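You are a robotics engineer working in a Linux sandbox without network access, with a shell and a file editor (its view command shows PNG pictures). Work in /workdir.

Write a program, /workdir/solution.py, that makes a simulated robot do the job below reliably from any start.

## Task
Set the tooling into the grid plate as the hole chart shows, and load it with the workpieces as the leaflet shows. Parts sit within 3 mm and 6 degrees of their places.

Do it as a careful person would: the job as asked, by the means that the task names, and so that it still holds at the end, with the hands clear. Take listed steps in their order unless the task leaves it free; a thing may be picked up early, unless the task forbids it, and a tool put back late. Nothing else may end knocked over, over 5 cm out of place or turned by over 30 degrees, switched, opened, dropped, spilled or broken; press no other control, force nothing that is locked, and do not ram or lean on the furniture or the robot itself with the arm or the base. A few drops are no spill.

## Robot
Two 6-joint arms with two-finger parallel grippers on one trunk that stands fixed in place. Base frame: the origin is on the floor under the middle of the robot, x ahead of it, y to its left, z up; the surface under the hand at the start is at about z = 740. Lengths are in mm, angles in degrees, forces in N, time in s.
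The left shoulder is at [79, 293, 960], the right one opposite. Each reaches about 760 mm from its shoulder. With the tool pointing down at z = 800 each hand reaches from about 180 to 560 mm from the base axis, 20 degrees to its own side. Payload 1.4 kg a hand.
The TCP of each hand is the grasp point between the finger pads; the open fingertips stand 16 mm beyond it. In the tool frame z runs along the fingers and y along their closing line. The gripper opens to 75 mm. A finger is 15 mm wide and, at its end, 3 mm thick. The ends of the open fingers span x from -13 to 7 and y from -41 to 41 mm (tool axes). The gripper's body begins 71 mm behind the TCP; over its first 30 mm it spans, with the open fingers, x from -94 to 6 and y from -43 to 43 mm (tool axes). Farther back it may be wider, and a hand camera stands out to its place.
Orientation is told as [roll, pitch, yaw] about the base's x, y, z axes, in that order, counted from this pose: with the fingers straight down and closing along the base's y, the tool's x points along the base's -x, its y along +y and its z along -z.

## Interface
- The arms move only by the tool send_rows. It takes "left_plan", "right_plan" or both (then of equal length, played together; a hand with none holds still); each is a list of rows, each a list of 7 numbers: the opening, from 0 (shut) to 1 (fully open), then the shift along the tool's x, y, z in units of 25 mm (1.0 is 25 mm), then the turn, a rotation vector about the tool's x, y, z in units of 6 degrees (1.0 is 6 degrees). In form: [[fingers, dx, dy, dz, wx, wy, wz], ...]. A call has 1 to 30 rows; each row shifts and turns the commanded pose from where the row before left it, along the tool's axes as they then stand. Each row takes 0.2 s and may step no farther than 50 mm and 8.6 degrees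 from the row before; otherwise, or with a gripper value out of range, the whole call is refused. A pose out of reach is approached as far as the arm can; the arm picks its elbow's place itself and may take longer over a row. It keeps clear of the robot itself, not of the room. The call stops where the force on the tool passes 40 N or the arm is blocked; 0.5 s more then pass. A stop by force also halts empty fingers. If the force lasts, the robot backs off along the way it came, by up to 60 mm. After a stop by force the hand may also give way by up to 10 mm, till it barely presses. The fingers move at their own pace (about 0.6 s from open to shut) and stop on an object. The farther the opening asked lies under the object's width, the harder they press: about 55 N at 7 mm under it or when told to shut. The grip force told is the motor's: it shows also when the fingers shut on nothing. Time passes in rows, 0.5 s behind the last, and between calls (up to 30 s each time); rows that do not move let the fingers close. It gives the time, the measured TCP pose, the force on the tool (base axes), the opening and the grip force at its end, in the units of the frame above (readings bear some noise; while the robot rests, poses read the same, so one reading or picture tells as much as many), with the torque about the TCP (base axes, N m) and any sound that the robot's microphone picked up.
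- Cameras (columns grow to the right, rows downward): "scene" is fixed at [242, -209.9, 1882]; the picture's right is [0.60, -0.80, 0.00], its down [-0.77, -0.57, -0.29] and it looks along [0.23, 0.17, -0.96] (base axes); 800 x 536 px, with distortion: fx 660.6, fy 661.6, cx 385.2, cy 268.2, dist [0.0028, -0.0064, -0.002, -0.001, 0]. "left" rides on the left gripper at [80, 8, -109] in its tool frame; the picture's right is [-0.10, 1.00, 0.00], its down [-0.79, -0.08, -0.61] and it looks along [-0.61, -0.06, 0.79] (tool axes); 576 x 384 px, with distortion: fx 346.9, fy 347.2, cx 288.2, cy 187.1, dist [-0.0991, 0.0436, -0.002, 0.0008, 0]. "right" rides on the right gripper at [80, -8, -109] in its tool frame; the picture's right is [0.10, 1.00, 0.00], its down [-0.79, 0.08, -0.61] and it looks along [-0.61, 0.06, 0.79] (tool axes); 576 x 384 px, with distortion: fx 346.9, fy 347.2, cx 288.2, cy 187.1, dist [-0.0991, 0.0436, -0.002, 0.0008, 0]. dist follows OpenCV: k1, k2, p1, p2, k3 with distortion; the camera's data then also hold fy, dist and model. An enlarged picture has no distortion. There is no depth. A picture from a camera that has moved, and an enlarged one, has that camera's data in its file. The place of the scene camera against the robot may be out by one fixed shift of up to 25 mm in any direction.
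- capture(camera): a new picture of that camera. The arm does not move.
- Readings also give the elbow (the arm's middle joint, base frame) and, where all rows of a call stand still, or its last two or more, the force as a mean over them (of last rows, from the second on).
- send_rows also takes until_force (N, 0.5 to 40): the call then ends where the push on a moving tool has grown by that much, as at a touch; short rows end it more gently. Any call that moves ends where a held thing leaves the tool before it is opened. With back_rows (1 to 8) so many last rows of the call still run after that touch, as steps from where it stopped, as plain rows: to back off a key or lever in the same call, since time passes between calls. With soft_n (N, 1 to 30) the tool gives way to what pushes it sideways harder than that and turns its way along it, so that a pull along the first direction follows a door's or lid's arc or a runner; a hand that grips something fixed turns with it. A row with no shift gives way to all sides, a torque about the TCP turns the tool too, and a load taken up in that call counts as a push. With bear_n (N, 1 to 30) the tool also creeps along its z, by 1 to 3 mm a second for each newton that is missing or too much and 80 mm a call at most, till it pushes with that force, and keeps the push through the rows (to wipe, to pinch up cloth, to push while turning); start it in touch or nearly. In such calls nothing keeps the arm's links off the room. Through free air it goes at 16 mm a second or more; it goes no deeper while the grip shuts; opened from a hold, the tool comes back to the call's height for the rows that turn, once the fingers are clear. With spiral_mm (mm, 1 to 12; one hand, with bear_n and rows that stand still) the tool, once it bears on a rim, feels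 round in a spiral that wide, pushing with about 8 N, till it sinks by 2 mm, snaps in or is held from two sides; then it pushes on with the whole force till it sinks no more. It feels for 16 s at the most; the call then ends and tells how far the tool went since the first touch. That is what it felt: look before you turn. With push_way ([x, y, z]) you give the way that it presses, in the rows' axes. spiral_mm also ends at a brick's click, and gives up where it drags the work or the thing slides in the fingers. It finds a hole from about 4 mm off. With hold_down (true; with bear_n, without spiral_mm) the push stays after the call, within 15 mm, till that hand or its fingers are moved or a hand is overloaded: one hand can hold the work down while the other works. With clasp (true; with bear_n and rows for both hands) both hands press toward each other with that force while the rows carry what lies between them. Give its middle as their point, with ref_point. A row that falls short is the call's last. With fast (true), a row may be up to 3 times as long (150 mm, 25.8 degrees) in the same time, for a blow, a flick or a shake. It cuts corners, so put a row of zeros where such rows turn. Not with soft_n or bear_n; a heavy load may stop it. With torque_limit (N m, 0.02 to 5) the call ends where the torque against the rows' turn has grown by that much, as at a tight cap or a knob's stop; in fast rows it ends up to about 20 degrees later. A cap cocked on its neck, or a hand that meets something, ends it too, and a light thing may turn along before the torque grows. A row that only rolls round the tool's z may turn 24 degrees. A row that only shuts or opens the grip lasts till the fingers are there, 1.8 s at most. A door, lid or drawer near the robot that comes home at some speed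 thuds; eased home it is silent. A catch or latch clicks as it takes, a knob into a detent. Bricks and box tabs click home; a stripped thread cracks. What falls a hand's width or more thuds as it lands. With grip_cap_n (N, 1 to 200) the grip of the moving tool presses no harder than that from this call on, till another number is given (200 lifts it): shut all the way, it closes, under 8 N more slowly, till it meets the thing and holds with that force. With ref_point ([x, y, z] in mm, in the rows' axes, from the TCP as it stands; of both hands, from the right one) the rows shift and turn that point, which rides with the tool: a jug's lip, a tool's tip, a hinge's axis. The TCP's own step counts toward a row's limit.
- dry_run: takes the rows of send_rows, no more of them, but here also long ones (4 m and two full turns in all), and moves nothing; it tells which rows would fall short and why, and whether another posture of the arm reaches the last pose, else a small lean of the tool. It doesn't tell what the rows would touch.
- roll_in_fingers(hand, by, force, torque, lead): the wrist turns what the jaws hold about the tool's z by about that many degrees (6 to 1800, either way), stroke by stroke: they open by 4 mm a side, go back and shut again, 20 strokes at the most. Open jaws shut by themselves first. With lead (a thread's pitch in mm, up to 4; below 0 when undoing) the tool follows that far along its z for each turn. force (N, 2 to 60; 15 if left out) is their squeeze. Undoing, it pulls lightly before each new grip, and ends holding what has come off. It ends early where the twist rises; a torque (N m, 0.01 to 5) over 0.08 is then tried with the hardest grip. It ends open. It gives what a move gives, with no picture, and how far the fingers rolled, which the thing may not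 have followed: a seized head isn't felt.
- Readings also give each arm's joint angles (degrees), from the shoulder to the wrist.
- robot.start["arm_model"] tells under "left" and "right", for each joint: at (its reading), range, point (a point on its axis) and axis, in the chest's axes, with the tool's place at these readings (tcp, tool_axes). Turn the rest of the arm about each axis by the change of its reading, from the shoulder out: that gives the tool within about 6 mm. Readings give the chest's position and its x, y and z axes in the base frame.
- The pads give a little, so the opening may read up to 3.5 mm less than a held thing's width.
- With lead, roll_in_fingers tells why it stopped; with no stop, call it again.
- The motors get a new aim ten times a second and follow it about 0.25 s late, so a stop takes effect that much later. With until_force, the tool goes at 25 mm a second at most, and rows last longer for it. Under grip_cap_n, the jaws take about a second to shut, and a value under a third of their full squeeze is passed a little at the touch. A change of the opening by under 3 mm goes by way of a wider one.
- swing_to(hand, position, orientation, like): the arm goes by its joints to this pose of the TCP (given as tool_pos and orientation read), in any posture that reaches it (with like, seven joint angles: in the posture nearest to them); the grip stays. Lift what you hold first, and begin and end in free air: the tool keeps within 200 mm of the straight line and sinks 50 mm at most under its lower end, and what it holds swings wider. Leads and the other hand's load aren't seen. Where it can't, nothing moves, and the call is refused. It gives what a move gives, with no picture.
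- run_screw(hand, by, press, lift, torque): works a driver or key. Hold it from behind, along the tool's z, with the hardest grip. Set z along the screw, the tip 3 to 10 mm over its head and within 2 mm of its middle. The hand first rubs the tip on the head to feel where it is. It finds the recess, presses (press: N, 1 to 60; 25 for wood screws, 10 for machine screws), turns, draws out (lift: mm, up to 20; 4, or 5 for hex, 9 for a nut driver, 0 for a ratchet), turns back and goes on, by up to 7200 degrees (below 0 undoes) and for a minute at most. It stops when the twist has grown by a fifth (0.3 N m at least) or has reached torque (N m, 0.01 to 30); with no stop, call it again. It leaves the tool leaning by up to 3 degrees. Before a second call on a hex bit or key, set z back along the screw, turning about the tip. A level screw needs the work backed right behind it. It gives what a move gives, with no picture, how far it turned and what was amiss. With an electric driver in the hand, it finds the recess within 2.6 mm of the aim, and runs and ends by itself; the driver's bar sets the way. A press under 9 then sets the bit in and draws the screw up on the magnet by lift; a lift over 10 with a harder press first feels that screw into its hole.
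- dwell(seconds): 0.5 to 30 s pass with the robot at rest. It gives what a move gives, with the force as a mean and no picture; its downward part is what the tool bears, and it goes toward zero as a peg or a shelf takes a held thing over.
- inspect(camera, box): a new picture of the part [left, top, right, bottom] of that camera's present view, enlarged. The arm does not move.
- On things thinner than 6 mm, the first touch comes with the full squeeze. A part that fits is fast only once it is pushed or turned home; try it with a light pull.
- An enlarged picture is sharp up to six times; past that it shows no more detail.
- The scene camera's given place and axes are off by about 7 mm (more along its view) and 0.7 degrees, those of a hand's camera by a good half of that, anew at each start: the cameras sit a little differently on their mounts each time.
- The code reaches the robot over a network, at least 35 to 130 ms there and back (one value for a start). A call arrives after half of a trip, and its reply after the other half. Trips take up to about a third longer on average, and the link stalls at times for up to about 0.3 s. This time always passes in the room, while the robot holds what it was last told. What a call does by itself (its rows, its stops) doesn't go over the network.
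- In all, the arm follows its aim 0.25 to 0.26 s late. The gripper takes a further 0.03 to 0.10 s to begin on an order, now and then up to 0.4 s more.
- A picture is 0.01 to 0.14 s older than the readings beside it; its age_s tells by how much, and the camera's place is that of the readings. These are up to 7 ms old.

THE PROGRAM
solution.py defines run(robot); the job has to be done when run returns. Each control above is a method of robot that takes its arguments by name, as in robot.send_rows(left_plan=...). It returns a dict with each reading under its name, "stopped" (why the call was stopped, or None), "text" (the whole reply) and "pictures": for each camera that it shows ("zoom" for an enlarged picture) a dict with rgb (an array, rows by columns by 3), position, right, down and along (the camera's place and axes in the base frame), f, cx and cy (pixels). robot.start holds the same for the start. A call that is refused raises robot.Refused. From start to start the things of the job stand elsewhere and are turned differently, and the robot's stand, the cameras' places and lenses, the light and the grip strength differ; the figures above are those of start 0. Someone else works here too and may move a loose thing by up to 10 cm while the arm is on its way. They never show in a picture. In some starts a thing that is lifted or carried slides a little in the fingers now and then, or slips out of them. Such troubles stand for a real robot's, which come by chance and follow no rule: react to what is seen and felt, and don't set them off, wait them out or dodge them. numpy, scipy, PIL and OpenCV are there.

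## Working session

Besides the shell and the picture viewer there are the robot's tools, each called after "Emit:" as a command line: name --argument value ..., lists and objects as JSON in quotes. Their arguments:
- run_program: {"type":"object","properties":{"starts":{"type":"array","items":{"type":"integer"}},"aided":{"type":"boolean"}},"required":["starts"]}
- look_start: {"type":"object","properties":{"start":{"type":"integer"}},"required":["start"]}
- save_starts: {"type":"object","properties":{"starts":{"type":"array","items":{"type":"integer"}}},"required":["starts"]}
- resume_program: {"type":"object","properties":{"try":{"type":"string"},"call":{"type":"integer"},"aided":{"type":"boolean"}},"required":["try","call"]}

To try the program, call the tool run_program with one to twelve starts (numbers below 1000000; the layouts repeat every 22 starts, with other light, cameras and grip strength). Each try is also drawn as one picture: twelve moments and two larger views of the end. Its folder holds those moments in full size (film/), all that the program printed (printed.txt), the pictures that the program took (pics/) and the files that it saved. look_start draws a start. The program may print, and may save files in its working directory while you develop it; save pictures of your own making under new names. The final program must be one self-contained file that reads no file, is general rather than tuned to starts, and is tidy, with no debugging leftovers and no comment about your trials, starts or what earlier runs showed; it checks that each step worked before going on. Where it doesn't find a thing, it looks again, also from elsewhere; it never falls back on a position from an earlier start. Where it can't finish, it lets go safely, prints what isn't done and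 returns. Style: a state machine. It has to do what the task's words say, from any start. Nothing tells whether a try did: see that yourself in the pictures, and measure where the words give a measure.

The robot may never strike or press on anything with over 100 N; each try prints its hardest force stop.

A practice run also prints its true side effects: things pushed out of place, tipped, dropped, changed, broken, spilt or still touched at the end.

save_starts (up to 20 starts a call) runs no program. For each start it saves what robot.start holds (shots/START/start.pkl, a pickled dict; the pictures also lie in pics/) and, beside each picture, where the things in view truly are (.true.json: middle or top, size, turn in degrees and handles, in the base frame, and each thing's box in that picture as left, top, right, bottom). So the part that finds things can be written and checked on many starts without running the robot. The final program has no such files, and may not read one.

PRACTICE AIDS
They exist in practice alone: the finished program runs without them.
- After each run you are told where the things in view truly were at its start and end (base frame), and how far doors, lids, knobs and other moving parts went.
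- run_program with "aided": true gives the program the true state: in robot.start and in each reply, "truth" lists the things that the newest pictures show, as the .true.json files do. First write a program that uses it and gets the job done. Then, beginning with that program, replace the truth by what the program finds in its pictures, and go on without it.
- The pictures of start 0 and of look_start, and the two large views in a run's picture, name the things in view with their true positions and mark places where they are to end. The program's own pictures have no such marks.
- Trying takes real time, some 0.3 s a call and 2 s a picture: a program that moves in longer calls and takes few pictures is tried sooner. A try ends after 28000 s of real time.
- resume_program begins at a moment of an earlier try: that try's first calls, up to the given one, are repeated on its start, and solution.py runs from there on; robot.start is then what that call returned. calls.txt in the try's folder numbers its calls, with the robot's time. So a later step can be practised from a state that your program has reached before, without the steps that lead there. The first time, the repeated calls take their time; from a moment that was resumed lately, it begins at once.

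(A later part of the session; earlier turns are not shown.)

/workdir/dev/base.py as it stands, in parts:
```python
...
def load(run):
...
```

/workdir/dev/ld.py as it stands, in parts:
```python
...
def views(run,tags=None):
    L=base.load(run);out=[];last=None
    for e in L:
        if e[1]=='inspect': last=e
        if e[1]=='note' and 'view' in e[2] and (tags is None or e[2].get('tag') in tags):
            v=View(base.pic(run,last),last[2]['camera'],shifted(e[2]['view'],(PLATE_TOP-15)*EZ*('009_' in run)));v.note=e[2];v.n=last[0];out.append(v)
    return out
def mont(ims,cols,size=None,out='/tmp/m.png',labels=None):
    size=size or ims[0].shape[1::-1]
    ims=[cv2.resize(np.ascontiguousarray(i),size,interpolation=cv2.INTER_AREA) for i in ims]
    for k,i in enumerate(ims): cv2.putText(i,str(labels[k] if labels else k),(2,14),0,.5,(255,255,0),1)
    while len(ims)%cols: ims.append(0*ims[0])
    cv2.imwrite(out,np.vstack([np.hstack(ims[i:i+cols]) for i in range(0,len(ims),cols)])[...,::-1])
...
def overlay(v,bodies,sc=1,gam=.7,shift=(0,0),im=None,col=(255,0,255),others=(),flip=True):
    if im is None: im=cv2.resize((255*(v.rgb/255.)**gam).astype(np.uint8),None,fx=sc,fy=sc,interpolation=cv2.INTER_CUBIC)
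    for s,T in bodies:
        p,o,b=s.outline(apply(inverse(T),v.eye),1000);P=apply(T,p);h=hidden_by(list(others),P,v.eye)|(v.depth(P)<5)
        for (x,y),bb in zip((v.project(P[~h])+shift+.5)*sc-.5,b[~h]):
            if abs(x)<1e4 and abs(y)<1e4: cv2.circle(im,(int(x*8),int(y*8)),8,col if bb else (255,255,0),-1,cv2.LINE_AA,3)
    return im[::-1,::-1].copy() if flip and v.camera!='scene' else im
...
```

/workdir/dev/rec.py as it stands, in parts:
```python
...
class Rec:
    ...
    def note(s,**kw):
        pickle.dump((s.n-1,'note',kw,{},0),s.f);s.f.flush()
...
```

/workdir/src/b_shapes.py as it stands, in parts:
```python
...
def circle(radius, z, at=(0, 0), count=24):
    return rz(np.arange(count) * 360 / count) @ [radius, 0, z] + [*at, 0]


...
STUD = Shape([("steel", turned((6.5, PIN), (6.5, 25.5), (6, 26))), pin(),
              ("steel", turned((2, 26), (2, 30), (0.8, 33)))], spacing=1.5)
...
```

Emit:
run_program --starts '[10,12,2]' --aided true

```text
start 10: the program ran to its end; ended at 553 s after 301 calls; force stops 1, the hardest at 40 N; side effects: fx stud0 is still touched; picture: runs/013_start10/film.png
truly, at the start (base frame, mm): vee block middle [470.0, 338.0, 758.0], turned 21.0 degrees; vee block middle [667.0, 15.0, 758.0], turned -172.0 degrees; stepped shaft middle [330.0, -358.0, 752.0], turned -146.0 degrees; support stud middle [335.0, 60.0, 756.0], turned 112.0 degrees; support stud middle [401.0, -35.0, 756.0], turned 174.0 degrees; support stud middle [627.0, 3.0, 756.0], turned -11.0 degrees; support stud middle [417.0, 298.0, 756.0], turned -64.0 degrees; blank nameplate middle [530.0, -442.0, 761.0], turned -90.0 degrees; ring mandrel middle [653.0, 232.0, 757.0], turned -132.0 degrees; brass bearing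 ring middle [405.0, -485.0, 747.0], turned 148.0 degrees; ring mandrel middle [297.0, -113.0, 757.0], turned 82.0 degrees; black bearing ring middle [379.0, -85.0, 747.0], turned -37.0 degrees; knob nest middle [250.0, 43.0, 752.0], turned -81.0 degrees; green knob middle [655.0, -369.0, 750.0], turned 49.0 degrees; blue knob middle [588.0, -529.0, 750.0], turned 53.0 degrees; orange knob middle [653.0, -561.0, 750.0], turned 143.0 degrees
truly, at the end (base frame, mm): vee block middle [470.0, 338.0, 758.0], turned 21.0 degrees; vee block middle [667.0, 15.0, 758.0], turned -172.0 degrees; stepped shaft middle [330.0, -358.0, 752.0], turned -146.0 degrees; support stud middle [494.0, -136.0, 801.0], turned 71.0 degrees; support stud middle [401.0, -35.0, 756.0], turned 174.0 degrees; support stud middle [627.0, 3.0, 756.0], turned -11.0 degrees; support stud middle [417.0, 298.0, 756.0], turned -64.0 degrees; blank nameplate middle [530.0, -442.0, 761.0], turned -90.0 degrees; ring mandrel middle [653.0, 232.0, 757.0], turned -132.0 degrees; brass bearing ring middle [405.0, -485.0, 747.0], turned 148.0 degrees; ring mandrel middle [297.0, -113.0, 757.0], turned 82.0 degrees; black bearing ring middle [379.0, -85.0, 747.0], turned -37.0 degrees; knob nest middle [250.0, 43.0, 752.0], turned -81.0 degrees; green knob middle [655.0, -369.0, 750.0], turned 49.0 degrees; blue knob middle [588.0, -529.0, 750.0], turned 53.0 degrees; orange knob middle [653.0, -561.0, 750.0], turned 143.0 degrees
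.14 2.64 4.12 3.91 3.66 1.92 3.44 2.51 2.4 ]
 measured stud [-195.76  190.21   17.29] [-1.15  4.77  1.29] 0.76
  right tilt 6.0 q [ 20.  62. -35. -32.   0.  -4.] cost 0.0 0.0
  at [ 0.83  0.75 -0.04] opening 11.6 13
  in hand [-0.78 -0.58  0.28  0.11  1.07 -0.  ] 0.66 11.6
  observer -89.08987506293714 12.0 260.0
peck [ 1.33  0.49 14.6 ] [1.5 0.9 0.9]
peck [ 3.7   0.55 16.72] [1.4 1.3 1. ]
peck [ 5.06  1.95 19.9 ] [-1.7 -0.1  0.3]
peck [ 3.77 -0.07 15.7 ] [ 0.8 -0.5 -0.5]
peck [ 2.77  0.16 18.33] [0.1 0.8 0.7]
peck [ 2.03 -0.31 17.46] [ 0.2 -0.6 -0.1]
peck [ 2.04  1.77 17.11] [-0.5  0.   0.8]
peck [ 0.8   1.19 17.27] [-1.8 -1.  -0.5]
peck [ 0.84  0.4  19.56] [ 0.  -0.1  0.4]
peck [ 1.74  0.49 19.5 ] [-0.4 -0.6  0.3]
peck [ 2.93  0.58 17.13] [ 0.1 -0.1  0.1]
peck [ 4.89  1.97 15.44] [ 0.2 -0.3 -0.3]
  in hand [ 0.08 -0.05 -0.06  0.07  0.15  0.  ] 0.68 11.6
STOP stopped in row 8 (right hand): the force on the tool passed its limit at 40 N (the readings are from after the stop); the commanded pose is now the measured one
drag 12 1 [-20.95   0.18  10.43] 1.9 [-10.5    0.16  14.59] [-12.39   0.16  12.69] [-10.45   0.15  12.41] -0.1 up [-7.58  0.15 10.01] 0.6
drag 12 1 [-19.32  -1.17  10.76] 1.7 [-11.72  -1.21  12.86] [-11.51  -1.21  12.47] [-11.27  -1.21  12.33] -0.1 up [-9.7  -1.23 10.03] 1.1
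drag 12 -1 [ 2.68  0.01 17.49] 0.4 [-3.79  0.01 11.17] [-5.19  0.02 11.19] [-10.9    0.04  11.36] 0.1 up [-8.15  0.01 17.7 ] 1.4
drag 12 -1 [ 5.14  1.   20.67] 0.7 [-1.61  0.98 13.39] [-5.17  1.06 11.32] [-11.17   1.07  11.11] 0.1 up [-6.1   1.09 16.75] 1.7
drag 12 -1 [ 6.29 -1.8  20.75] 0.8 [-1.07 -1.77 13.21] [-3.16 -1.71 11.31] [-7.86 -1.63 11.3 ] 0.4 up [-7.01 -1.61 17.16] 1.6
drag 5 1 [-3.31  0.13 15.39] 0.4 [ 4.88  0.06 17.32] [10.36  0.05 17.99] [14.78  0.04 18.61] 1.3 up [11.61  0.01  9.96] 0.4
drag 5 1 [-0.5   1.11 15.81] 0.9 [ 5.92  1.07 12.43] [11.2   1.07 13.39] [17.18  1.06 14.87] 0.6 up [14.48  1.04 10.19] 0.4
drag 5 1 [ 0.18 -0.82 18.43] 1.4 [ 6.57 -0.87 16.02] [11.77 -0.91 15.42] [15.85 -1.15 15.94] 0.1 up [15.11 -1.74  9.71] 0.3
drag 5 -1 [ 5.06  0.41 17.31] 0.9 [0.05 0.41 9.62] [-0.16  0.4   8.92] [-0.25  0.41  9.  ] 0.4 up [-7.46  0.44 11.88] 1.3
drag 5 -1 [ 4.41  1.13 18.95] 1.1 [-2.8   1.43 11.44] [-3.81  1.43 10.51] [-8.06  1.43 10.58] 0.6 up [-8.67  1.44 13.07] 1.3
drag 5 -1 [ 6.07 -2.15 20.81] 0.8 [-1.14 -2.12 12.79] [-5.26 -2.1  10.66] [-11.14  -2.05  10.69] -0.4 up [-7.77 -2.05 16.38] 1.5
  in hand [-0.16  0.03 -0.17 -0.04 -0.42  0.02] 0.65 11.6

start 12: the program ran to its end; ended at 553 s after 302 calls; force stops 0; side effects: fx stud2 is still touched; picture: runs/013_start12/film.png
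truly, at the start (base frame, mm): vee block middle [660.0, 343.0, 758.0], turned 153.0 degrees; vee block middle [602.0, 540.0, 758.0], turned 36.0 degrees; stepped shaft middle [481.0, -364.0, 752.0], turned -12.0 degrees; support stud middle [305.0, 345.0, 756.0], turned -58.0 degrees; support stud middle [652.0, 163.0, 756.0], turned 169.0 degrees; support stud middle [507.0, 495.0, 756.0], turned -42.0 degrees; support stud middle [444.0, 202.0, 756.0], turned 87.0 degrees; blank nameplate middle [555.0, -223.0, 761.0], turned -83.0 degrees; ring mandrel middle [528.0, 554.0, 757.0], turned -45.0 degrees; brass bearing ring middle [654.0, -222.0, 759.0], turned 156.0 degrees; ring mandrel middle [375.0, 202.0, 757.0], turned 167.0 degrees; black bearing ring middle [459.0, -70.0, 758.0], turned -2.0 degrees; knob nest middle [353.0, 72.0, 752.0], turned 58.0 degrees; green knob middle [372.0, -79.0, 750.0], turned 131.0 degrees; blue knob middle [632.0, -168.0, 762.0], turned -139.0 degrees; orange knob middle [401.0, -193.0, 750.0], turned -10.0 degrees
truly, at the end (base frame, mm): vee block middle [660.0, 343.0, 758.0], turned 153.0 degrees; vee block middle [602.0, 540.0, 758.0], turned 36.0 degrees; stepped shaft middle [481.0, -364.0, 752.0], turned -12.0 degrees; support stud middle [305.0, 345.0, 756.0], turned -58.0 degrees; support stud middle [652.0, 163.0, 756.0], turned 169.0 degrees; support stud middle [493.0, 74.0, 801.0], turned -90.0 degrees; support stud middle [444.0, 202.0, 756.0], turned 87.0 degrees; blank nameplate middle [555.0, -223.0, 761.0], turned -83.0 degrees; ring mandrel middle [528.0, 554.0, 757.0], turned -45.0 degrees; brass bearing ring middle [654.0, -222.0, 759.0], turned 156.0 degrees; ring mandrel middle [375.0, 202.0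, 757.0], turned 167.0 degrees; black bearing ring middle [459.0, -70.0, 758.0], turned -2.0 degrees; knob nest middle [353.0, 72.0, 752.0], turned 58.0 degrees; green knob middle [372.0, -79.0, 750.0], turned 131.0 degrees; blue knob middle [632.0, -168.0, 762.0], turned -139.0 degrees; orange knob middle [401.0, -193.0, 750.0], turned -10.0 degrees
.02   0.21   0.02] [2.75 3.54 2.31 1.96 1.4  1.74 1.38 2.24 4.07]
 measured stud [-23.45 426.16  17.62] [ 15.35 -10.6    1.62] 0.79
  left tilt 12.0 q [-27.  63. -37. -36.  -1.  -3.] cost 0.2 0.0
  at [ 0.63 -0.8  -2.89] opening 11.5 13
  in hand [ 0.6   0.38 -0.97 -0.09  1.08 -0.01] 0.72 11.5
  observer 86.04472416687588 12.0 260.0
peck [ 3.45 -1.32 18.53] [-0.3  0.2  0.7]
peck [ 1.83 -1.01 19.43] [-1.4  0.7  1.1]
peck [ 3.66 -2.43 19.26] [ 0.3 -0.6  0.2]
peck [ 3.22 -1.84 17.92] [ 0.  -0.5 -0.6]
peck [ 3.49 -2.61 19.45] [ 0.  -0.5  0.9]
peck [ 0.05 -0.99 17.46] [ 0.7 -0.1 -0.3]
peck [ 0.35 -0.79 17.81] [ 2.  -0.5  0.1]
peck [ 3.2  -2.   19.32] [ 1.8 -1.   0.9]
peck [ 1.97 -1.31 15.87] [-4.4  1.9  0.6]
peck [ 3.14 -1.71 19.29] [-0.1 -0.6  1.5]
peck [ 1.95 -1.08 17.6 ] [ 0.3 -0.7  0. ]
peck [ 6.36 -2.66 17.77] [-0.4  0.7  1.5]
  in hand [ 0.06  0.01 -0.01 -0.06  0.   -0.02] 0.70 11.5
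drag 12 1 [-26.03  -0.04  10.64] 0.4 [-17.15  -0.04  11.33] [-17.7   -0.04  10.46] [-17.68  -0.04  10.4 ] 3.2 up [ 4.74 -0.21 28.45] 4.6
drag 12 1 [-29.44   0.63  14.69] 0.5 [-29.68   0.64  12.71] [-29.36   0.64  13.2 ] [-29.29   0.64  13.07] 0.3 up [ 0.8   0.54 36.47] 4.0
drag 12 1 [-23.09  -1.29  14.03] 0.4 [-20.43  -1.29  12.88] [-20.66  -1.28  12.66] [-19.93  -1.27  10.51] 0.5 up [ 3.03 -1.55 31.79] 4.6
drag 12 -1 [ 2.73 -0.13 18.37] 0.5 [-4.17 -0.11 10.8 ] [-8.3  -0.1  10.59] [-12.84  -0.1   10.97] 0.1 up [-7.66 -0.12 18.95] 1.3
drag 12 -1 [ 6.4   1.44 20.71] 0.6 [-1.28  1.55 12.86] [-3.53  1.55 10.81] [-8.55  1.54 10.86] 0.1 up [-7.17  1.66 15.96] 1.4
drag 12 -1 [ 2.32 -0.87 19.11] 0.4 [-3.85 -0.82 12.55] [-7.25 -0.8  10.9 ] [-13.03  -0.79  10.87] -0.9 up [-7.67 -1.23 19.31] 1.3
drag 5 1 [-1.12 -0.06 16.96] 0.7 [ 4.98  0.31 14.51] [10.51  0.32 14.88] [15.82  0.31 16.69] -0.2 up [28.13  0.26 24.15] 3.6
drag 5 1 [-1.23  1.17 15.93] 0.5 [ 4.15  1.19 13.85] [11.34  1.19 15.02] [17.46  1.18 17.45] 0.4 up [20.59  1.18 15.33] 1.5
drag 5 1 [-0.76 -1.57 15.67] 1.0 [ 4.99 -1.57 12.93] [12.52 -1.6  15.04] [15.28 -1.59 12.1 ] 0.4 up [23.97 -1.65 18.  ] 2.5
drag 5 -1 [ 5.21 -0.05 20.17] 1.4 [-3.    0.13 11.08] [-5.74  0.13 10.32] [-9.85  0.14 10.23] 0.5 up [-9.22  0.24 15.54] 1.1
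drag 5 -1 [ 5.83  1.17 19.61] 1.3 [-2.2   1.21 10.39] [-4.43  1.2  10.61] [-7.92  1.19 10.33] 0.9 up [-7.97  1.16 14.28] 1.1
drag 5 -1 [ 5.86 -1.65 20.65] 0.6 [-2.24 -1.57 11.49] [-4.37 -1.55 10.35] [-8.48 -1.54 10.18] -0.2 up [-7.89 -1.56 15.38] 1.1
  in hand [ 0.08 -0.03 -0.41 -0.06 -0.08 -0.02] 0.71 11.5

start 2: the program crashed; ended at 285 s after 162 calls; force stops 0; side effects: fx stud1 is still touched; picture: runs/013_start2/film.png
truly, at the start (base frame, mm): vee block middle [474.0, 247.0, 758.0], turned 171.0 degrees; vee block middle [590.0, 241.0, 758.0], turned -124.0 degrees; stepped shaft middle [615.0, -439.0, 764.0], turned -83.0 degrees; support stud middle [372.0, -268.0, 756.0], turned -135.0 degrees; support stud middle [320.0, 0.0, 756.0], turned 173.0 degrees; support stud middle [527.0, 245.0, 756.0], turned 164.0 degrees; support stud middle [379.0, 105.0, 756.0], turned 56.0 degrees; blank nameplate middle [555.0, -541.0, 761.0], turned -83.0 degrees; ring mandrel middle [317.0, -137.0, 757.0], turned -71.0 degrees; brass bearing ring middle [449.0, -589.0, 754.0], turned -81.0 degrees; ring mandrel middle [643.0, -190.0, 757.0], turned -168.0 degrees; black bearing ring middle [387.0, -186.0, 747.0], turned -14.0 degrees; knob nest middle [487.0, -19.0, 759.0], turned -92.0 degrees; green knob middle [389.0, -465.0, 750.0], turned -113.0 degrees; blue knob middle [387.0, -525.0, 750.0], turned -47.0 degrees; orange knob middle [642.0, -308.0, 750.0], turned -78.0 degrees
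truly, at the end (base frame, mm): vee block middle [474.0, 247.0, 758.0], turned 171.0 degrees; vee block middle [590.0, 241.0, 758.0], turned -124.0 degrees; stepped shaft middle [615.0, -439.0, 764.0], turned -83.0 degrees; support stud middle [486.0, -232.0, 787.0], turned 136.0 degrees; support stud middle [527.0, 245.0, 756.0], turned 164.0 degrees; support stud middle [379.0, 105.0, 756.0], turned 56.0 degrees; blank nameplate middle [555.0, -541.0, 761.0], turned -83.0 degrees; ring mandrel middle [317.0, -137.0, 757.0], turned -71.0 degrees; brass bearing ring middle [449.0, -589.0, 754.0], turned -81.0 degrees; ring mandrel middle [643.0, -190.0, 757.0], turned -168.0 degrees; black bearing ring middle [387.0, -186.0, 747.0], turned -14.0 degrees; knob nest middle [487.0, -19.0, 759.0], turned -92.0 degrees; green knob middle [389.0, -465.0, 750.0], turned -113.0 degrees; blue knob middle [387.0, -525.0, 750.0], turned -47.0 degrees; orange knob middle [642.0, -308.0, 750.0], turned -78.0 degrees; tooling holder middle [537.0, 27.0, 748.0], turned -92.0 degrees
7  -3.78 -14.25   0.08  -0.22   0.  ] [1.04 1.15 0.66 0.04 0.04 0.01]
[ 0.2  -5.39 -1.57 -0.09 -1.27  0.16  0.02  0.69  0.3   0.89  0.45 -0.7   0.   -0.01  0.   -0.04  0.22  0.    1.6   2.75 -3.34 -0.11 -0.24 -0.05] [1.76 1.74 3.65 1.11 3.23 1.92 0.88 2.35 0.84 3.  ]
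[-15.46  -3.4    1.27  -0.01  -0.35   0.57   0.06  -0.15  -0.15  -2.62  -1.51   0.12   0.    -0.01  -0.02  -0.09   0.29   0.     0.81   6.63   0.63  -0.09   0.22  -0.14] [2.38 1.21 2.34 2.25 2.46 2.13 1.44 2.84 3.3  0.6 ]
 measured stud [-210.74  229.82   17.43] [3.65 7.34 1.43] 0.75
  right tilt 0.0 q [  9.  65. -39. -23.   2.   6.] cost 0.0 0.0
  at [0.91 0.19 0.33] opening 11.5 13
  in hand [ 0.06  0.48  0.85 -0.07  0.9   0.03] 0.67 11.5
  observer -85.66749220698445 12.0 260.0
peck [ 2.6  0.9 17.8] [1.7 0.  0.4]
peck [ 1.88  0.52 17.44] [-5.1 -1.7  0.4]
peck [ 3.57  0.11 19.28] [0.7 0.3 0.3]
peck [ 3.59 -0.13 17.03] [-0.4 -0.4  0.7]
peck [ 4.   -0.53 17.19] [1.6 0.4 0.2]
peck [ 5.   -0.65 17.83] [1.8 0.3 0.5]
peck [ 4.19  1.69 18.12] [1.6 0.8 0.9]
peck [ 4.19  1.01 15.78] [0.5 0.2 0.5]
peck [ 4.3   1.1  16.56] [0.8 0.9 1.2]
peck [ 2.11  0.32 18.8 ] [5.  1.6 0.3]
peck [ 5.88  0.63 16.66] [-0.4  0.4  0.5]
peck [ 5.62  1.94 18.  ] [-0.1 -0.5  0.5]
  in hand [0.03 0.01 0.08 0.01 0.2  0.04] 0.63 11.5
STOP out of reach
STOP out of reach
Traceback (most recent call last):
  File "solution.py", line 1216, in run
    a.move(a.model.angles(T),speed=8);a.anchor();it,E0=L.settle(a,T,L.pt,.4,3,np.zeros(6),n)
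                                      ~~~~~~~~^^
  File "solution.py", line 732, in anchor
    self.rig.call("swing_to", hand=self.side, position=position.tolist(), orientation=angles.tolist())
    ~~~~~~~~~~~~~^^^^^^^^^^^^^^^^^^^^^^^^^^^^^^^^^^^^^^^^^^^^^^^^^^^^^^^^^^^^^^^^^^^^^^^^^^^^^^^^^^^^^
  File "solution.py", line 750, in call
    reply = getattr(self.robot, control)(**arguments)
  File "solution.py", line 1075, in f
    t=time.time();r=getattr(s.r,name)(**kw);s.put(name,kw,r,time.time()-t);return r
                    ~~~~~~~~~~~~~~~~~^^^^^^
Refused: it found no way there; nothing moved
```

```bash
cd /workdir && cat dev/e1.py dev/e3.py dev/e4.py | cut -c1-200; python - <<'E'
import sys;sys.path[:0]=['dev']
from ld import *
V=views('runs/013_start10',('hover','peck','held'))[:3]+views('runs/013_start12',('hover','peck','held'))[:3]
mont([overlay(v,[(STUD,v.note['T'])]) for v in V],3,(576,384))
E
```

```text
def run(robot):
    rb=Rec(robot);L=Arm(rb,'left');R=Arm(rb,'right')
    rng=np.random.default_rng(1)
    t0=time.time()
    # does a call start from the commanded or measured pose?
    for i in range(3):
        for p in ([450,200,850],[330,350,950]):
            L.go(pose(toolR(0,10),p));print(p,L.err(),L.r['left_ft_force'],L.r['time_s'],round(time.time()-t0,1))
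    L.go(pose(toolR(-20,25),[540,150,850]));print(L.err())
    for k in range(3):
        L.go(L.cmd,hold=2);print('hold',L.err())
    for ax in range(3):
        for d in [.5]*6+[-.5]*10+[2,2,-2,-2]:
            T=L.cmd.copy();T[ax,3]+=d;L.go(T);print(ax,d,L.T[:3,3],L.err(),L.r['left_ft_force'])
    print(L.r['time_s'],time.time()-t0)
def fineq(r,h):
    q0=rdq(r,h);T=rdpose(r,h);C,ps,ax=fk(h,q0,True)
    J=np.r_[np.radians(np.cross(ax,C[:3,3]-ps).T)/.1,ax.T/.04,np.eye(6)/.04]
    e=np.r_[(T[:3,3]-C[:3,3])/.1,np.degrees(rvec(T[:3,:3]@C[:3,:3].T))/.04,np.zeros(6)]
    return q0+np.linalg.lstsq(J,e)[0]
def joints(a,qs,tag=None,**kw):
    rows=[]
    for q in qs:
        N=fk(a.h,q);D=inv(a.cmd)@N;a.cmd=N
        rows.append([float(x) for x in [a.g,*(D[:3,3]/25),*(np.degrees(rvec(D[:3,:3]))/6)]])
    a.r=a.rb.send_rows(**{a.h+'_plan':rows},**kw)
    q=fineq(a.r,a.h);C,ps,ax=fk(a.h,q,True)
    tau=np.cross(ax,C[:3,3]-ps)@a.r[a.h+'_ft_force']/1000+ax@a.r[a.h+'_torque']
    a.rb.note(tag=tag,h=a.h,qc=np.array(qs[-1]),q=q,tau=tau,t=a.r['time_s'])
    return q
def run(robot):
    rb=Rec(robot);a=Arm(rb,'left');rng=np.random.default_rng(0)
    Arm(rb,'right').go(pose(toolR(-40,0),[250,-480,980]))
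    T=pose(toolR(-20,25),[540,150,860]);a.go(T);q0,_=ik('left',T)
    for x in np.r_[np.arange(0,20),np.arange(20,-20,-1),np.arange(-20,10)]*.1:
        joints(a,[q0+x*np.array([.5,1.2,-1,1,1,1])],'ramp')
    b=np.array([.3,1.1,.8,.7,.65,.6])
    for tag in ('d12','d24','d12x2','side'):
        for k in range(8):
            joints(a,[q0+rng.uniform(-1.5,1.5,6)]*2,'away')
            q=q0+rng.uniform(-.2,.2,6);sg=np.array([1,1,-1,1,1,1])
            if tag=='d12': qs=[q]+[q+sg*b*x*(-1)**i for i,x in enumerate(np.linspace(2,.5,12))]+[q]
            if tag=='d24': qs=[q]+[q+sg*b*x*(-1)**i for i,x in enumerate(np.linspace(2,.5,24))]+[q]
            if tag=='d12x2': qs=[q]+[q+sg*b*x*(-1)**(i//2) for i,x in enumerate(np.linspace(1.5,.5,24))]+[q]
            if tag=='side': qs=[q,q-sg*2,q-sg*2]+[q+sg*(b-x) for x in np.linspace(1,0,8)]+[q+sg*b]+[q]
            joints(a,qs,tag)
def fineq(r,h):
    q0=rdq(r,h);T=rdpose(r,h);C,ps,ax=fk(h,q0,True)
    J=np.r_[np.radians(np.cross(ax,C[:3,3]-ps).T)/.1,ax.T/.04,np.eye(6)/.04]
    e=np.r_[(T[:3,3]-C[:3,3])/.1,np.degrees(rvec(T[:3,:3]@C[:3,:3].T))/.04,np.zeros(6)]
    return q0+np.linalg.lstsq(J,e)[0]
def joints(a,qs,tag=None,**kw):
    rows=[]
    for q in qs:
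        N=fk(a.h,q);D=inv(a.cmd)@N;a.cmd=N
        rows.append([float(x) for x in [a.g,*(D[:3,3]/25),*(np.degrees(rvec(D[:3,:3]))/6)]])
    a.r=a.rb.send_rows(**{a.h+'_plan':rows},**kw)
    q=fineq(a.r,a.h);C,ps,ax=fk(a.h,q,True)
    tau=np.cross(ax,C[:3,3]-ps)@a.r[a.h+'_ft_force']/1000+ax@a.r[a.h+'_torque']
    a.rb.note(tag=tag,h=a.h,qc=np.array(qs[-1]),q=q,tau=tau,t=a.r['time_s'])
    return q

def run(robot):
    rb=Rec(robot);a=Arm(rb,'left')
    T=pose(toolR(-20,25),[480,200,880]);a.go(T)
    def raw(row,n,**kw):
        A=a.T;a.r=rb.send_rows(left_plan=[row]*n,**kw);D=inv(A)@a.T
        print(row,n,D[:3,3],np.degrees(rvec(D[:3,:3])),a.r['time_s'],a.r['stopped'])
    raw([1,0,.1,0,0,0,0],8)
    for v in (.004,.004,.004,.014,.014,.014,.016,.016,.016): raw([1,0,v,0,0,0,0],30)
    raw([1,0,0,0,0,0,.1],8)
    for v in (.004,.004,.004,.014,.014,.014,.016,.016,.016): raw([1,0,0,0,0,0,v],30)
    A=a.T
    for i in range(30): a.r=rb.send_rows(left_plan=[[1,0,0.014,0,0,0,.014]])
    D=inv(A)@a.T;print('single',D[:3,3],np.degrees(rvec(D[:3,:3])))
    for p in ([480,200,880],[480,200,880],[480,205,880],[400,300,900]):
        a.r=rb.swing_to(hand='left',position=p,orientation=[0,-25,-20]);print(a.r['left_tool_pos'],a.r['left_orientation'],a.r['time_s'])
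        raw([1,0,0,0,0,0,0],1)
```

View /tmp/m.png

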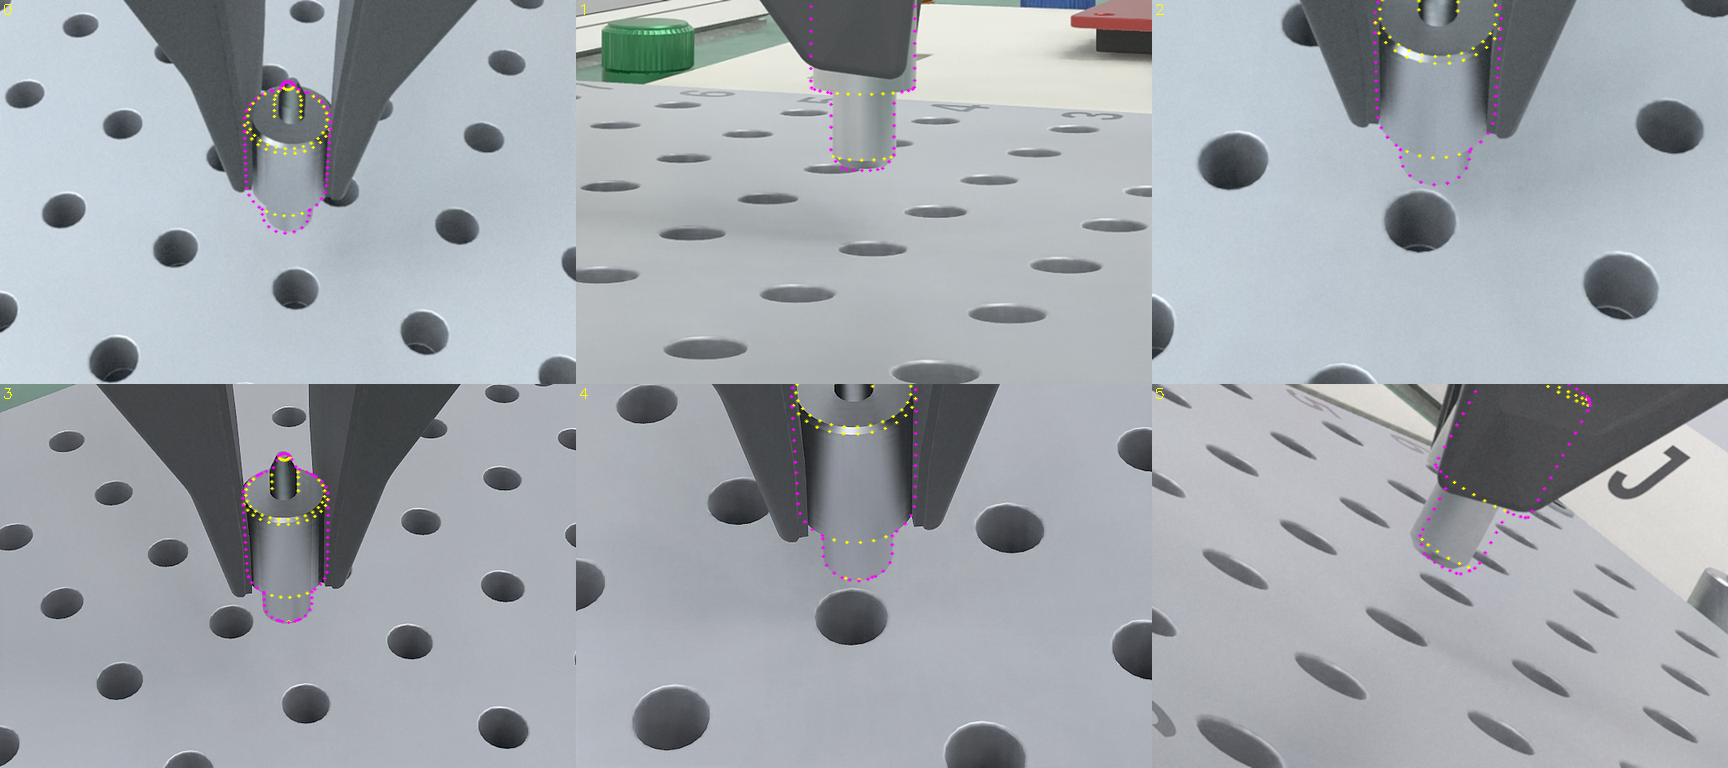

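```bash
cd /workdir && python -c "import matplotlib; print(matplotlib.__version__)"; cat > dev/plot.py <<'E'
import numpy as np,cv2
def plot(panels,cols,size=(420,300),out='/tmp/m.png'):
    ims=[];C=[(200,0,0),(0,150,0),(0,0,220),(0,150,200),(180,0,180),(0,0,0)]
    for title,series in panels:
        im=np.full((size[1],size[0],3),255,np.uint8);A=np.vstack([np.c_[s[0],s[1]] for s in series]);lo,hi=A.min(0),A.max(0);sp=np.maximum(hi-lo,1e-6)
        f=lambda P:((P-lo)/sp*[size[0]-50,-(size[1]-40)]+[40,size[1]-20]).astype(np.int32)
        for ax in(0,1):
            st=10**np.floor(np.log10(sp[ax]/2));st*=[1,2,5][int(np.searchsorted([6,12],sp[ax]/st))]
            for t in np.arange(np.ceil(lo[ax]/st),hi[ax]/st+1e-9)*st:
                a,b=lo.copy(),hi.copy();a[ax]=b[ax]=t;cv2.line(im,f(a),f(b),(225,225,225));cv2.putText(im,'%g'%round(t,4),f(a)+([-8,14],[-36,4])[ax],0,.35,(0,0,0))
        for k,s in enumerate(series):
            P=f(np.c_[s[0],s[1]])
            if len(s)<3: cv2.polylines(im,[P],False,C[k%6],1,cv2.LINE_AA)
            for p in P: cv2.circle(im,p,2,C[k%6],-1)
        cv2.putText(im,title,(45,14),0,.45,(0,0,0));ims.append(im)
    while len(ims)%cols: ims.append(0*ims[0])
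    cv2.imwrite(out,np.vstack([np.hstack(ims[i:i+cols]) for i in range(0,len(ims),cols)]))
E
python - <<'E'
import sys;sys.path[:0]=['dev']
from base import *;from plot import plot
R=[[e[2] for e in load(f'runs/006_start{s}') if e[1]=='note' and e[2]['tag']=='ramp'] for s in(11,13,14)]
print([len(r) for r in R])
plot([(f'j{j+1}',[([n['qc'][j]-r[0]['qc'][j] for n in r],[n['q'][j]-r[0]['qc'][j] for n in r]) for r in R]) for j in range(6)],3)
E
```

```text
Traceback (most recent call last):
  File "<string>", line 1, in <module>
    import matplotlib; print(matplotlib.__version__)
    ^^^^^^^^^^^^^^^^^
ModuleNotFoundError: No module named 'matplotlib'
Traceback (most recent call last):
  File "<stdin>", line 3, in <module>
KeyError: 'tag'
```

View /tmp/m.png

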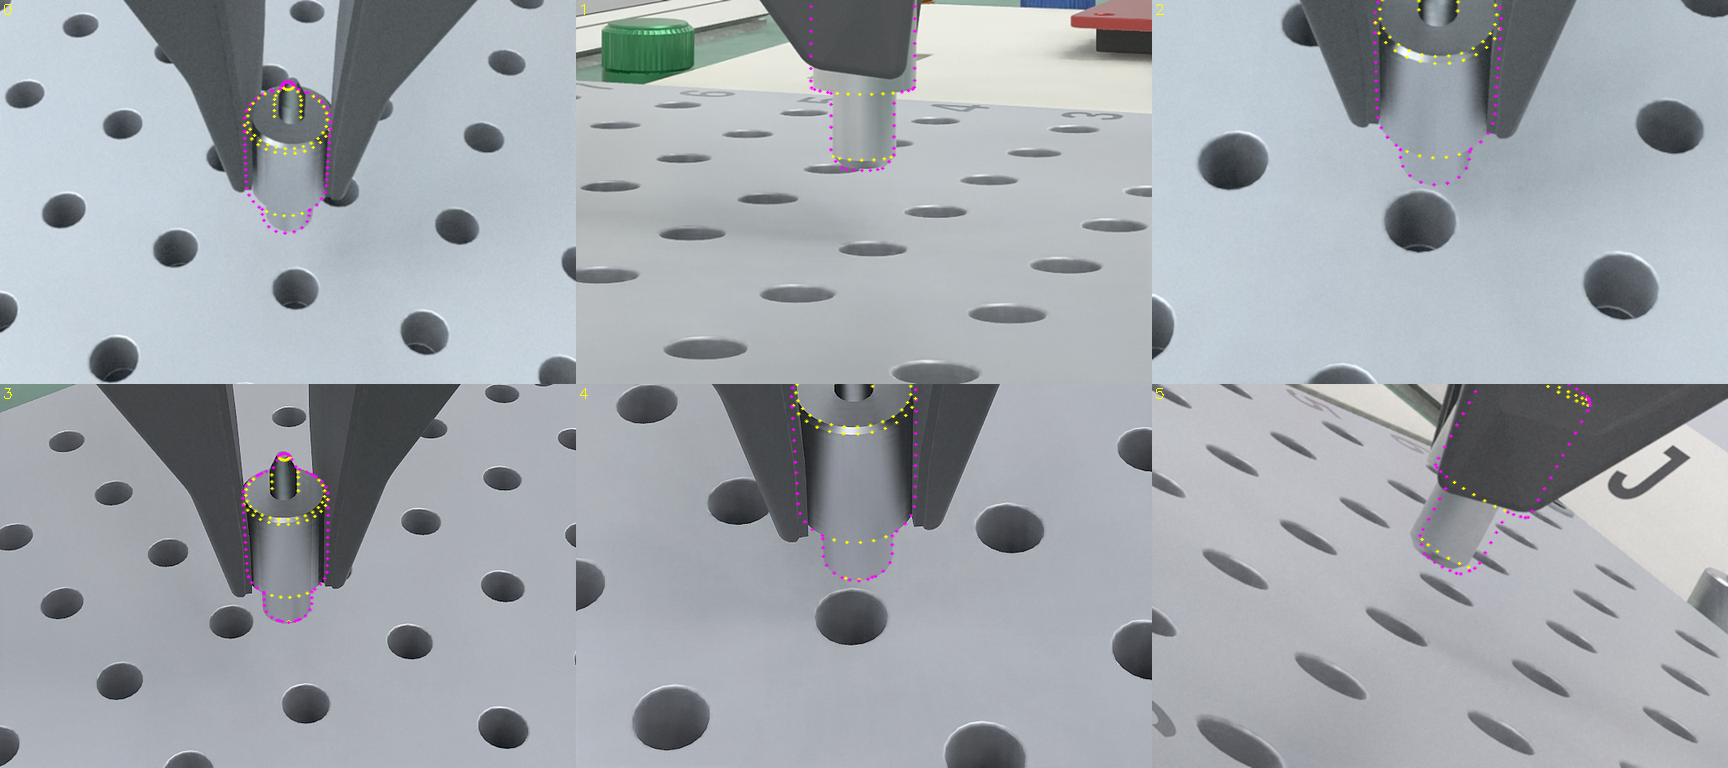

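```bash
cd /workdir && rm /tmp/m.png; python - <<'E'
import sys,glob;sys.path[:0]=['dev']
from base import *;from plot import plot
R=[[e[2] for e in load(r) if e[1]=='note' and e[2].get('tag')=='ramp'] for r in glob.glob('runs/00[4-8]*')];R=[r for r in R if r]
print([len(r) for r in R])
plot([(f'j{j+1}',[([n['qc'][j]-r[0]['qc'][j] for n in r],[n['q'][j]-r[0]['qc'][j] for n in r]) for r in R]) for j in range(6)],3)
E
```

```text
Traceback (most recent call last):
  File "<stdin>", line 3, in <module>
  File "/workdir/dev/base.py", line 60, in load
    L=[];f=open(run+'/log.pkl','rb')
           ~~~~^^^^^^^^^^^^^^^^^^^^^
FileNotFoundError: [Errno 2] No such file or directory: 'runs/004_start13/log.pkl'
```

View /tmp/m.png

```text
The path /tmp/m.png does not exist. Please provide a valid path.
```

```bash
cd /workdir && python - <<'E'
import sys,glob;sys.path[:0]=['dev']
from base import *;from plot import plot
R=[[e[2] for e in load(r) if e[1]=='note' and e[2].get('tag')=='ramp'] for r in glob.glob('runs/00[5-8]*')];R=[r for r in R if r]
print([len(r) for r in R])
plot([(f'j{j+1}',[([n['qc'][j]-r[0]['qc'][j] for n in r],[n['q'][j]-r[0]['qc'][j] for n in r]) for r in R]) for j in range(6)],3)
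E
```

```text
[90, 90]
```

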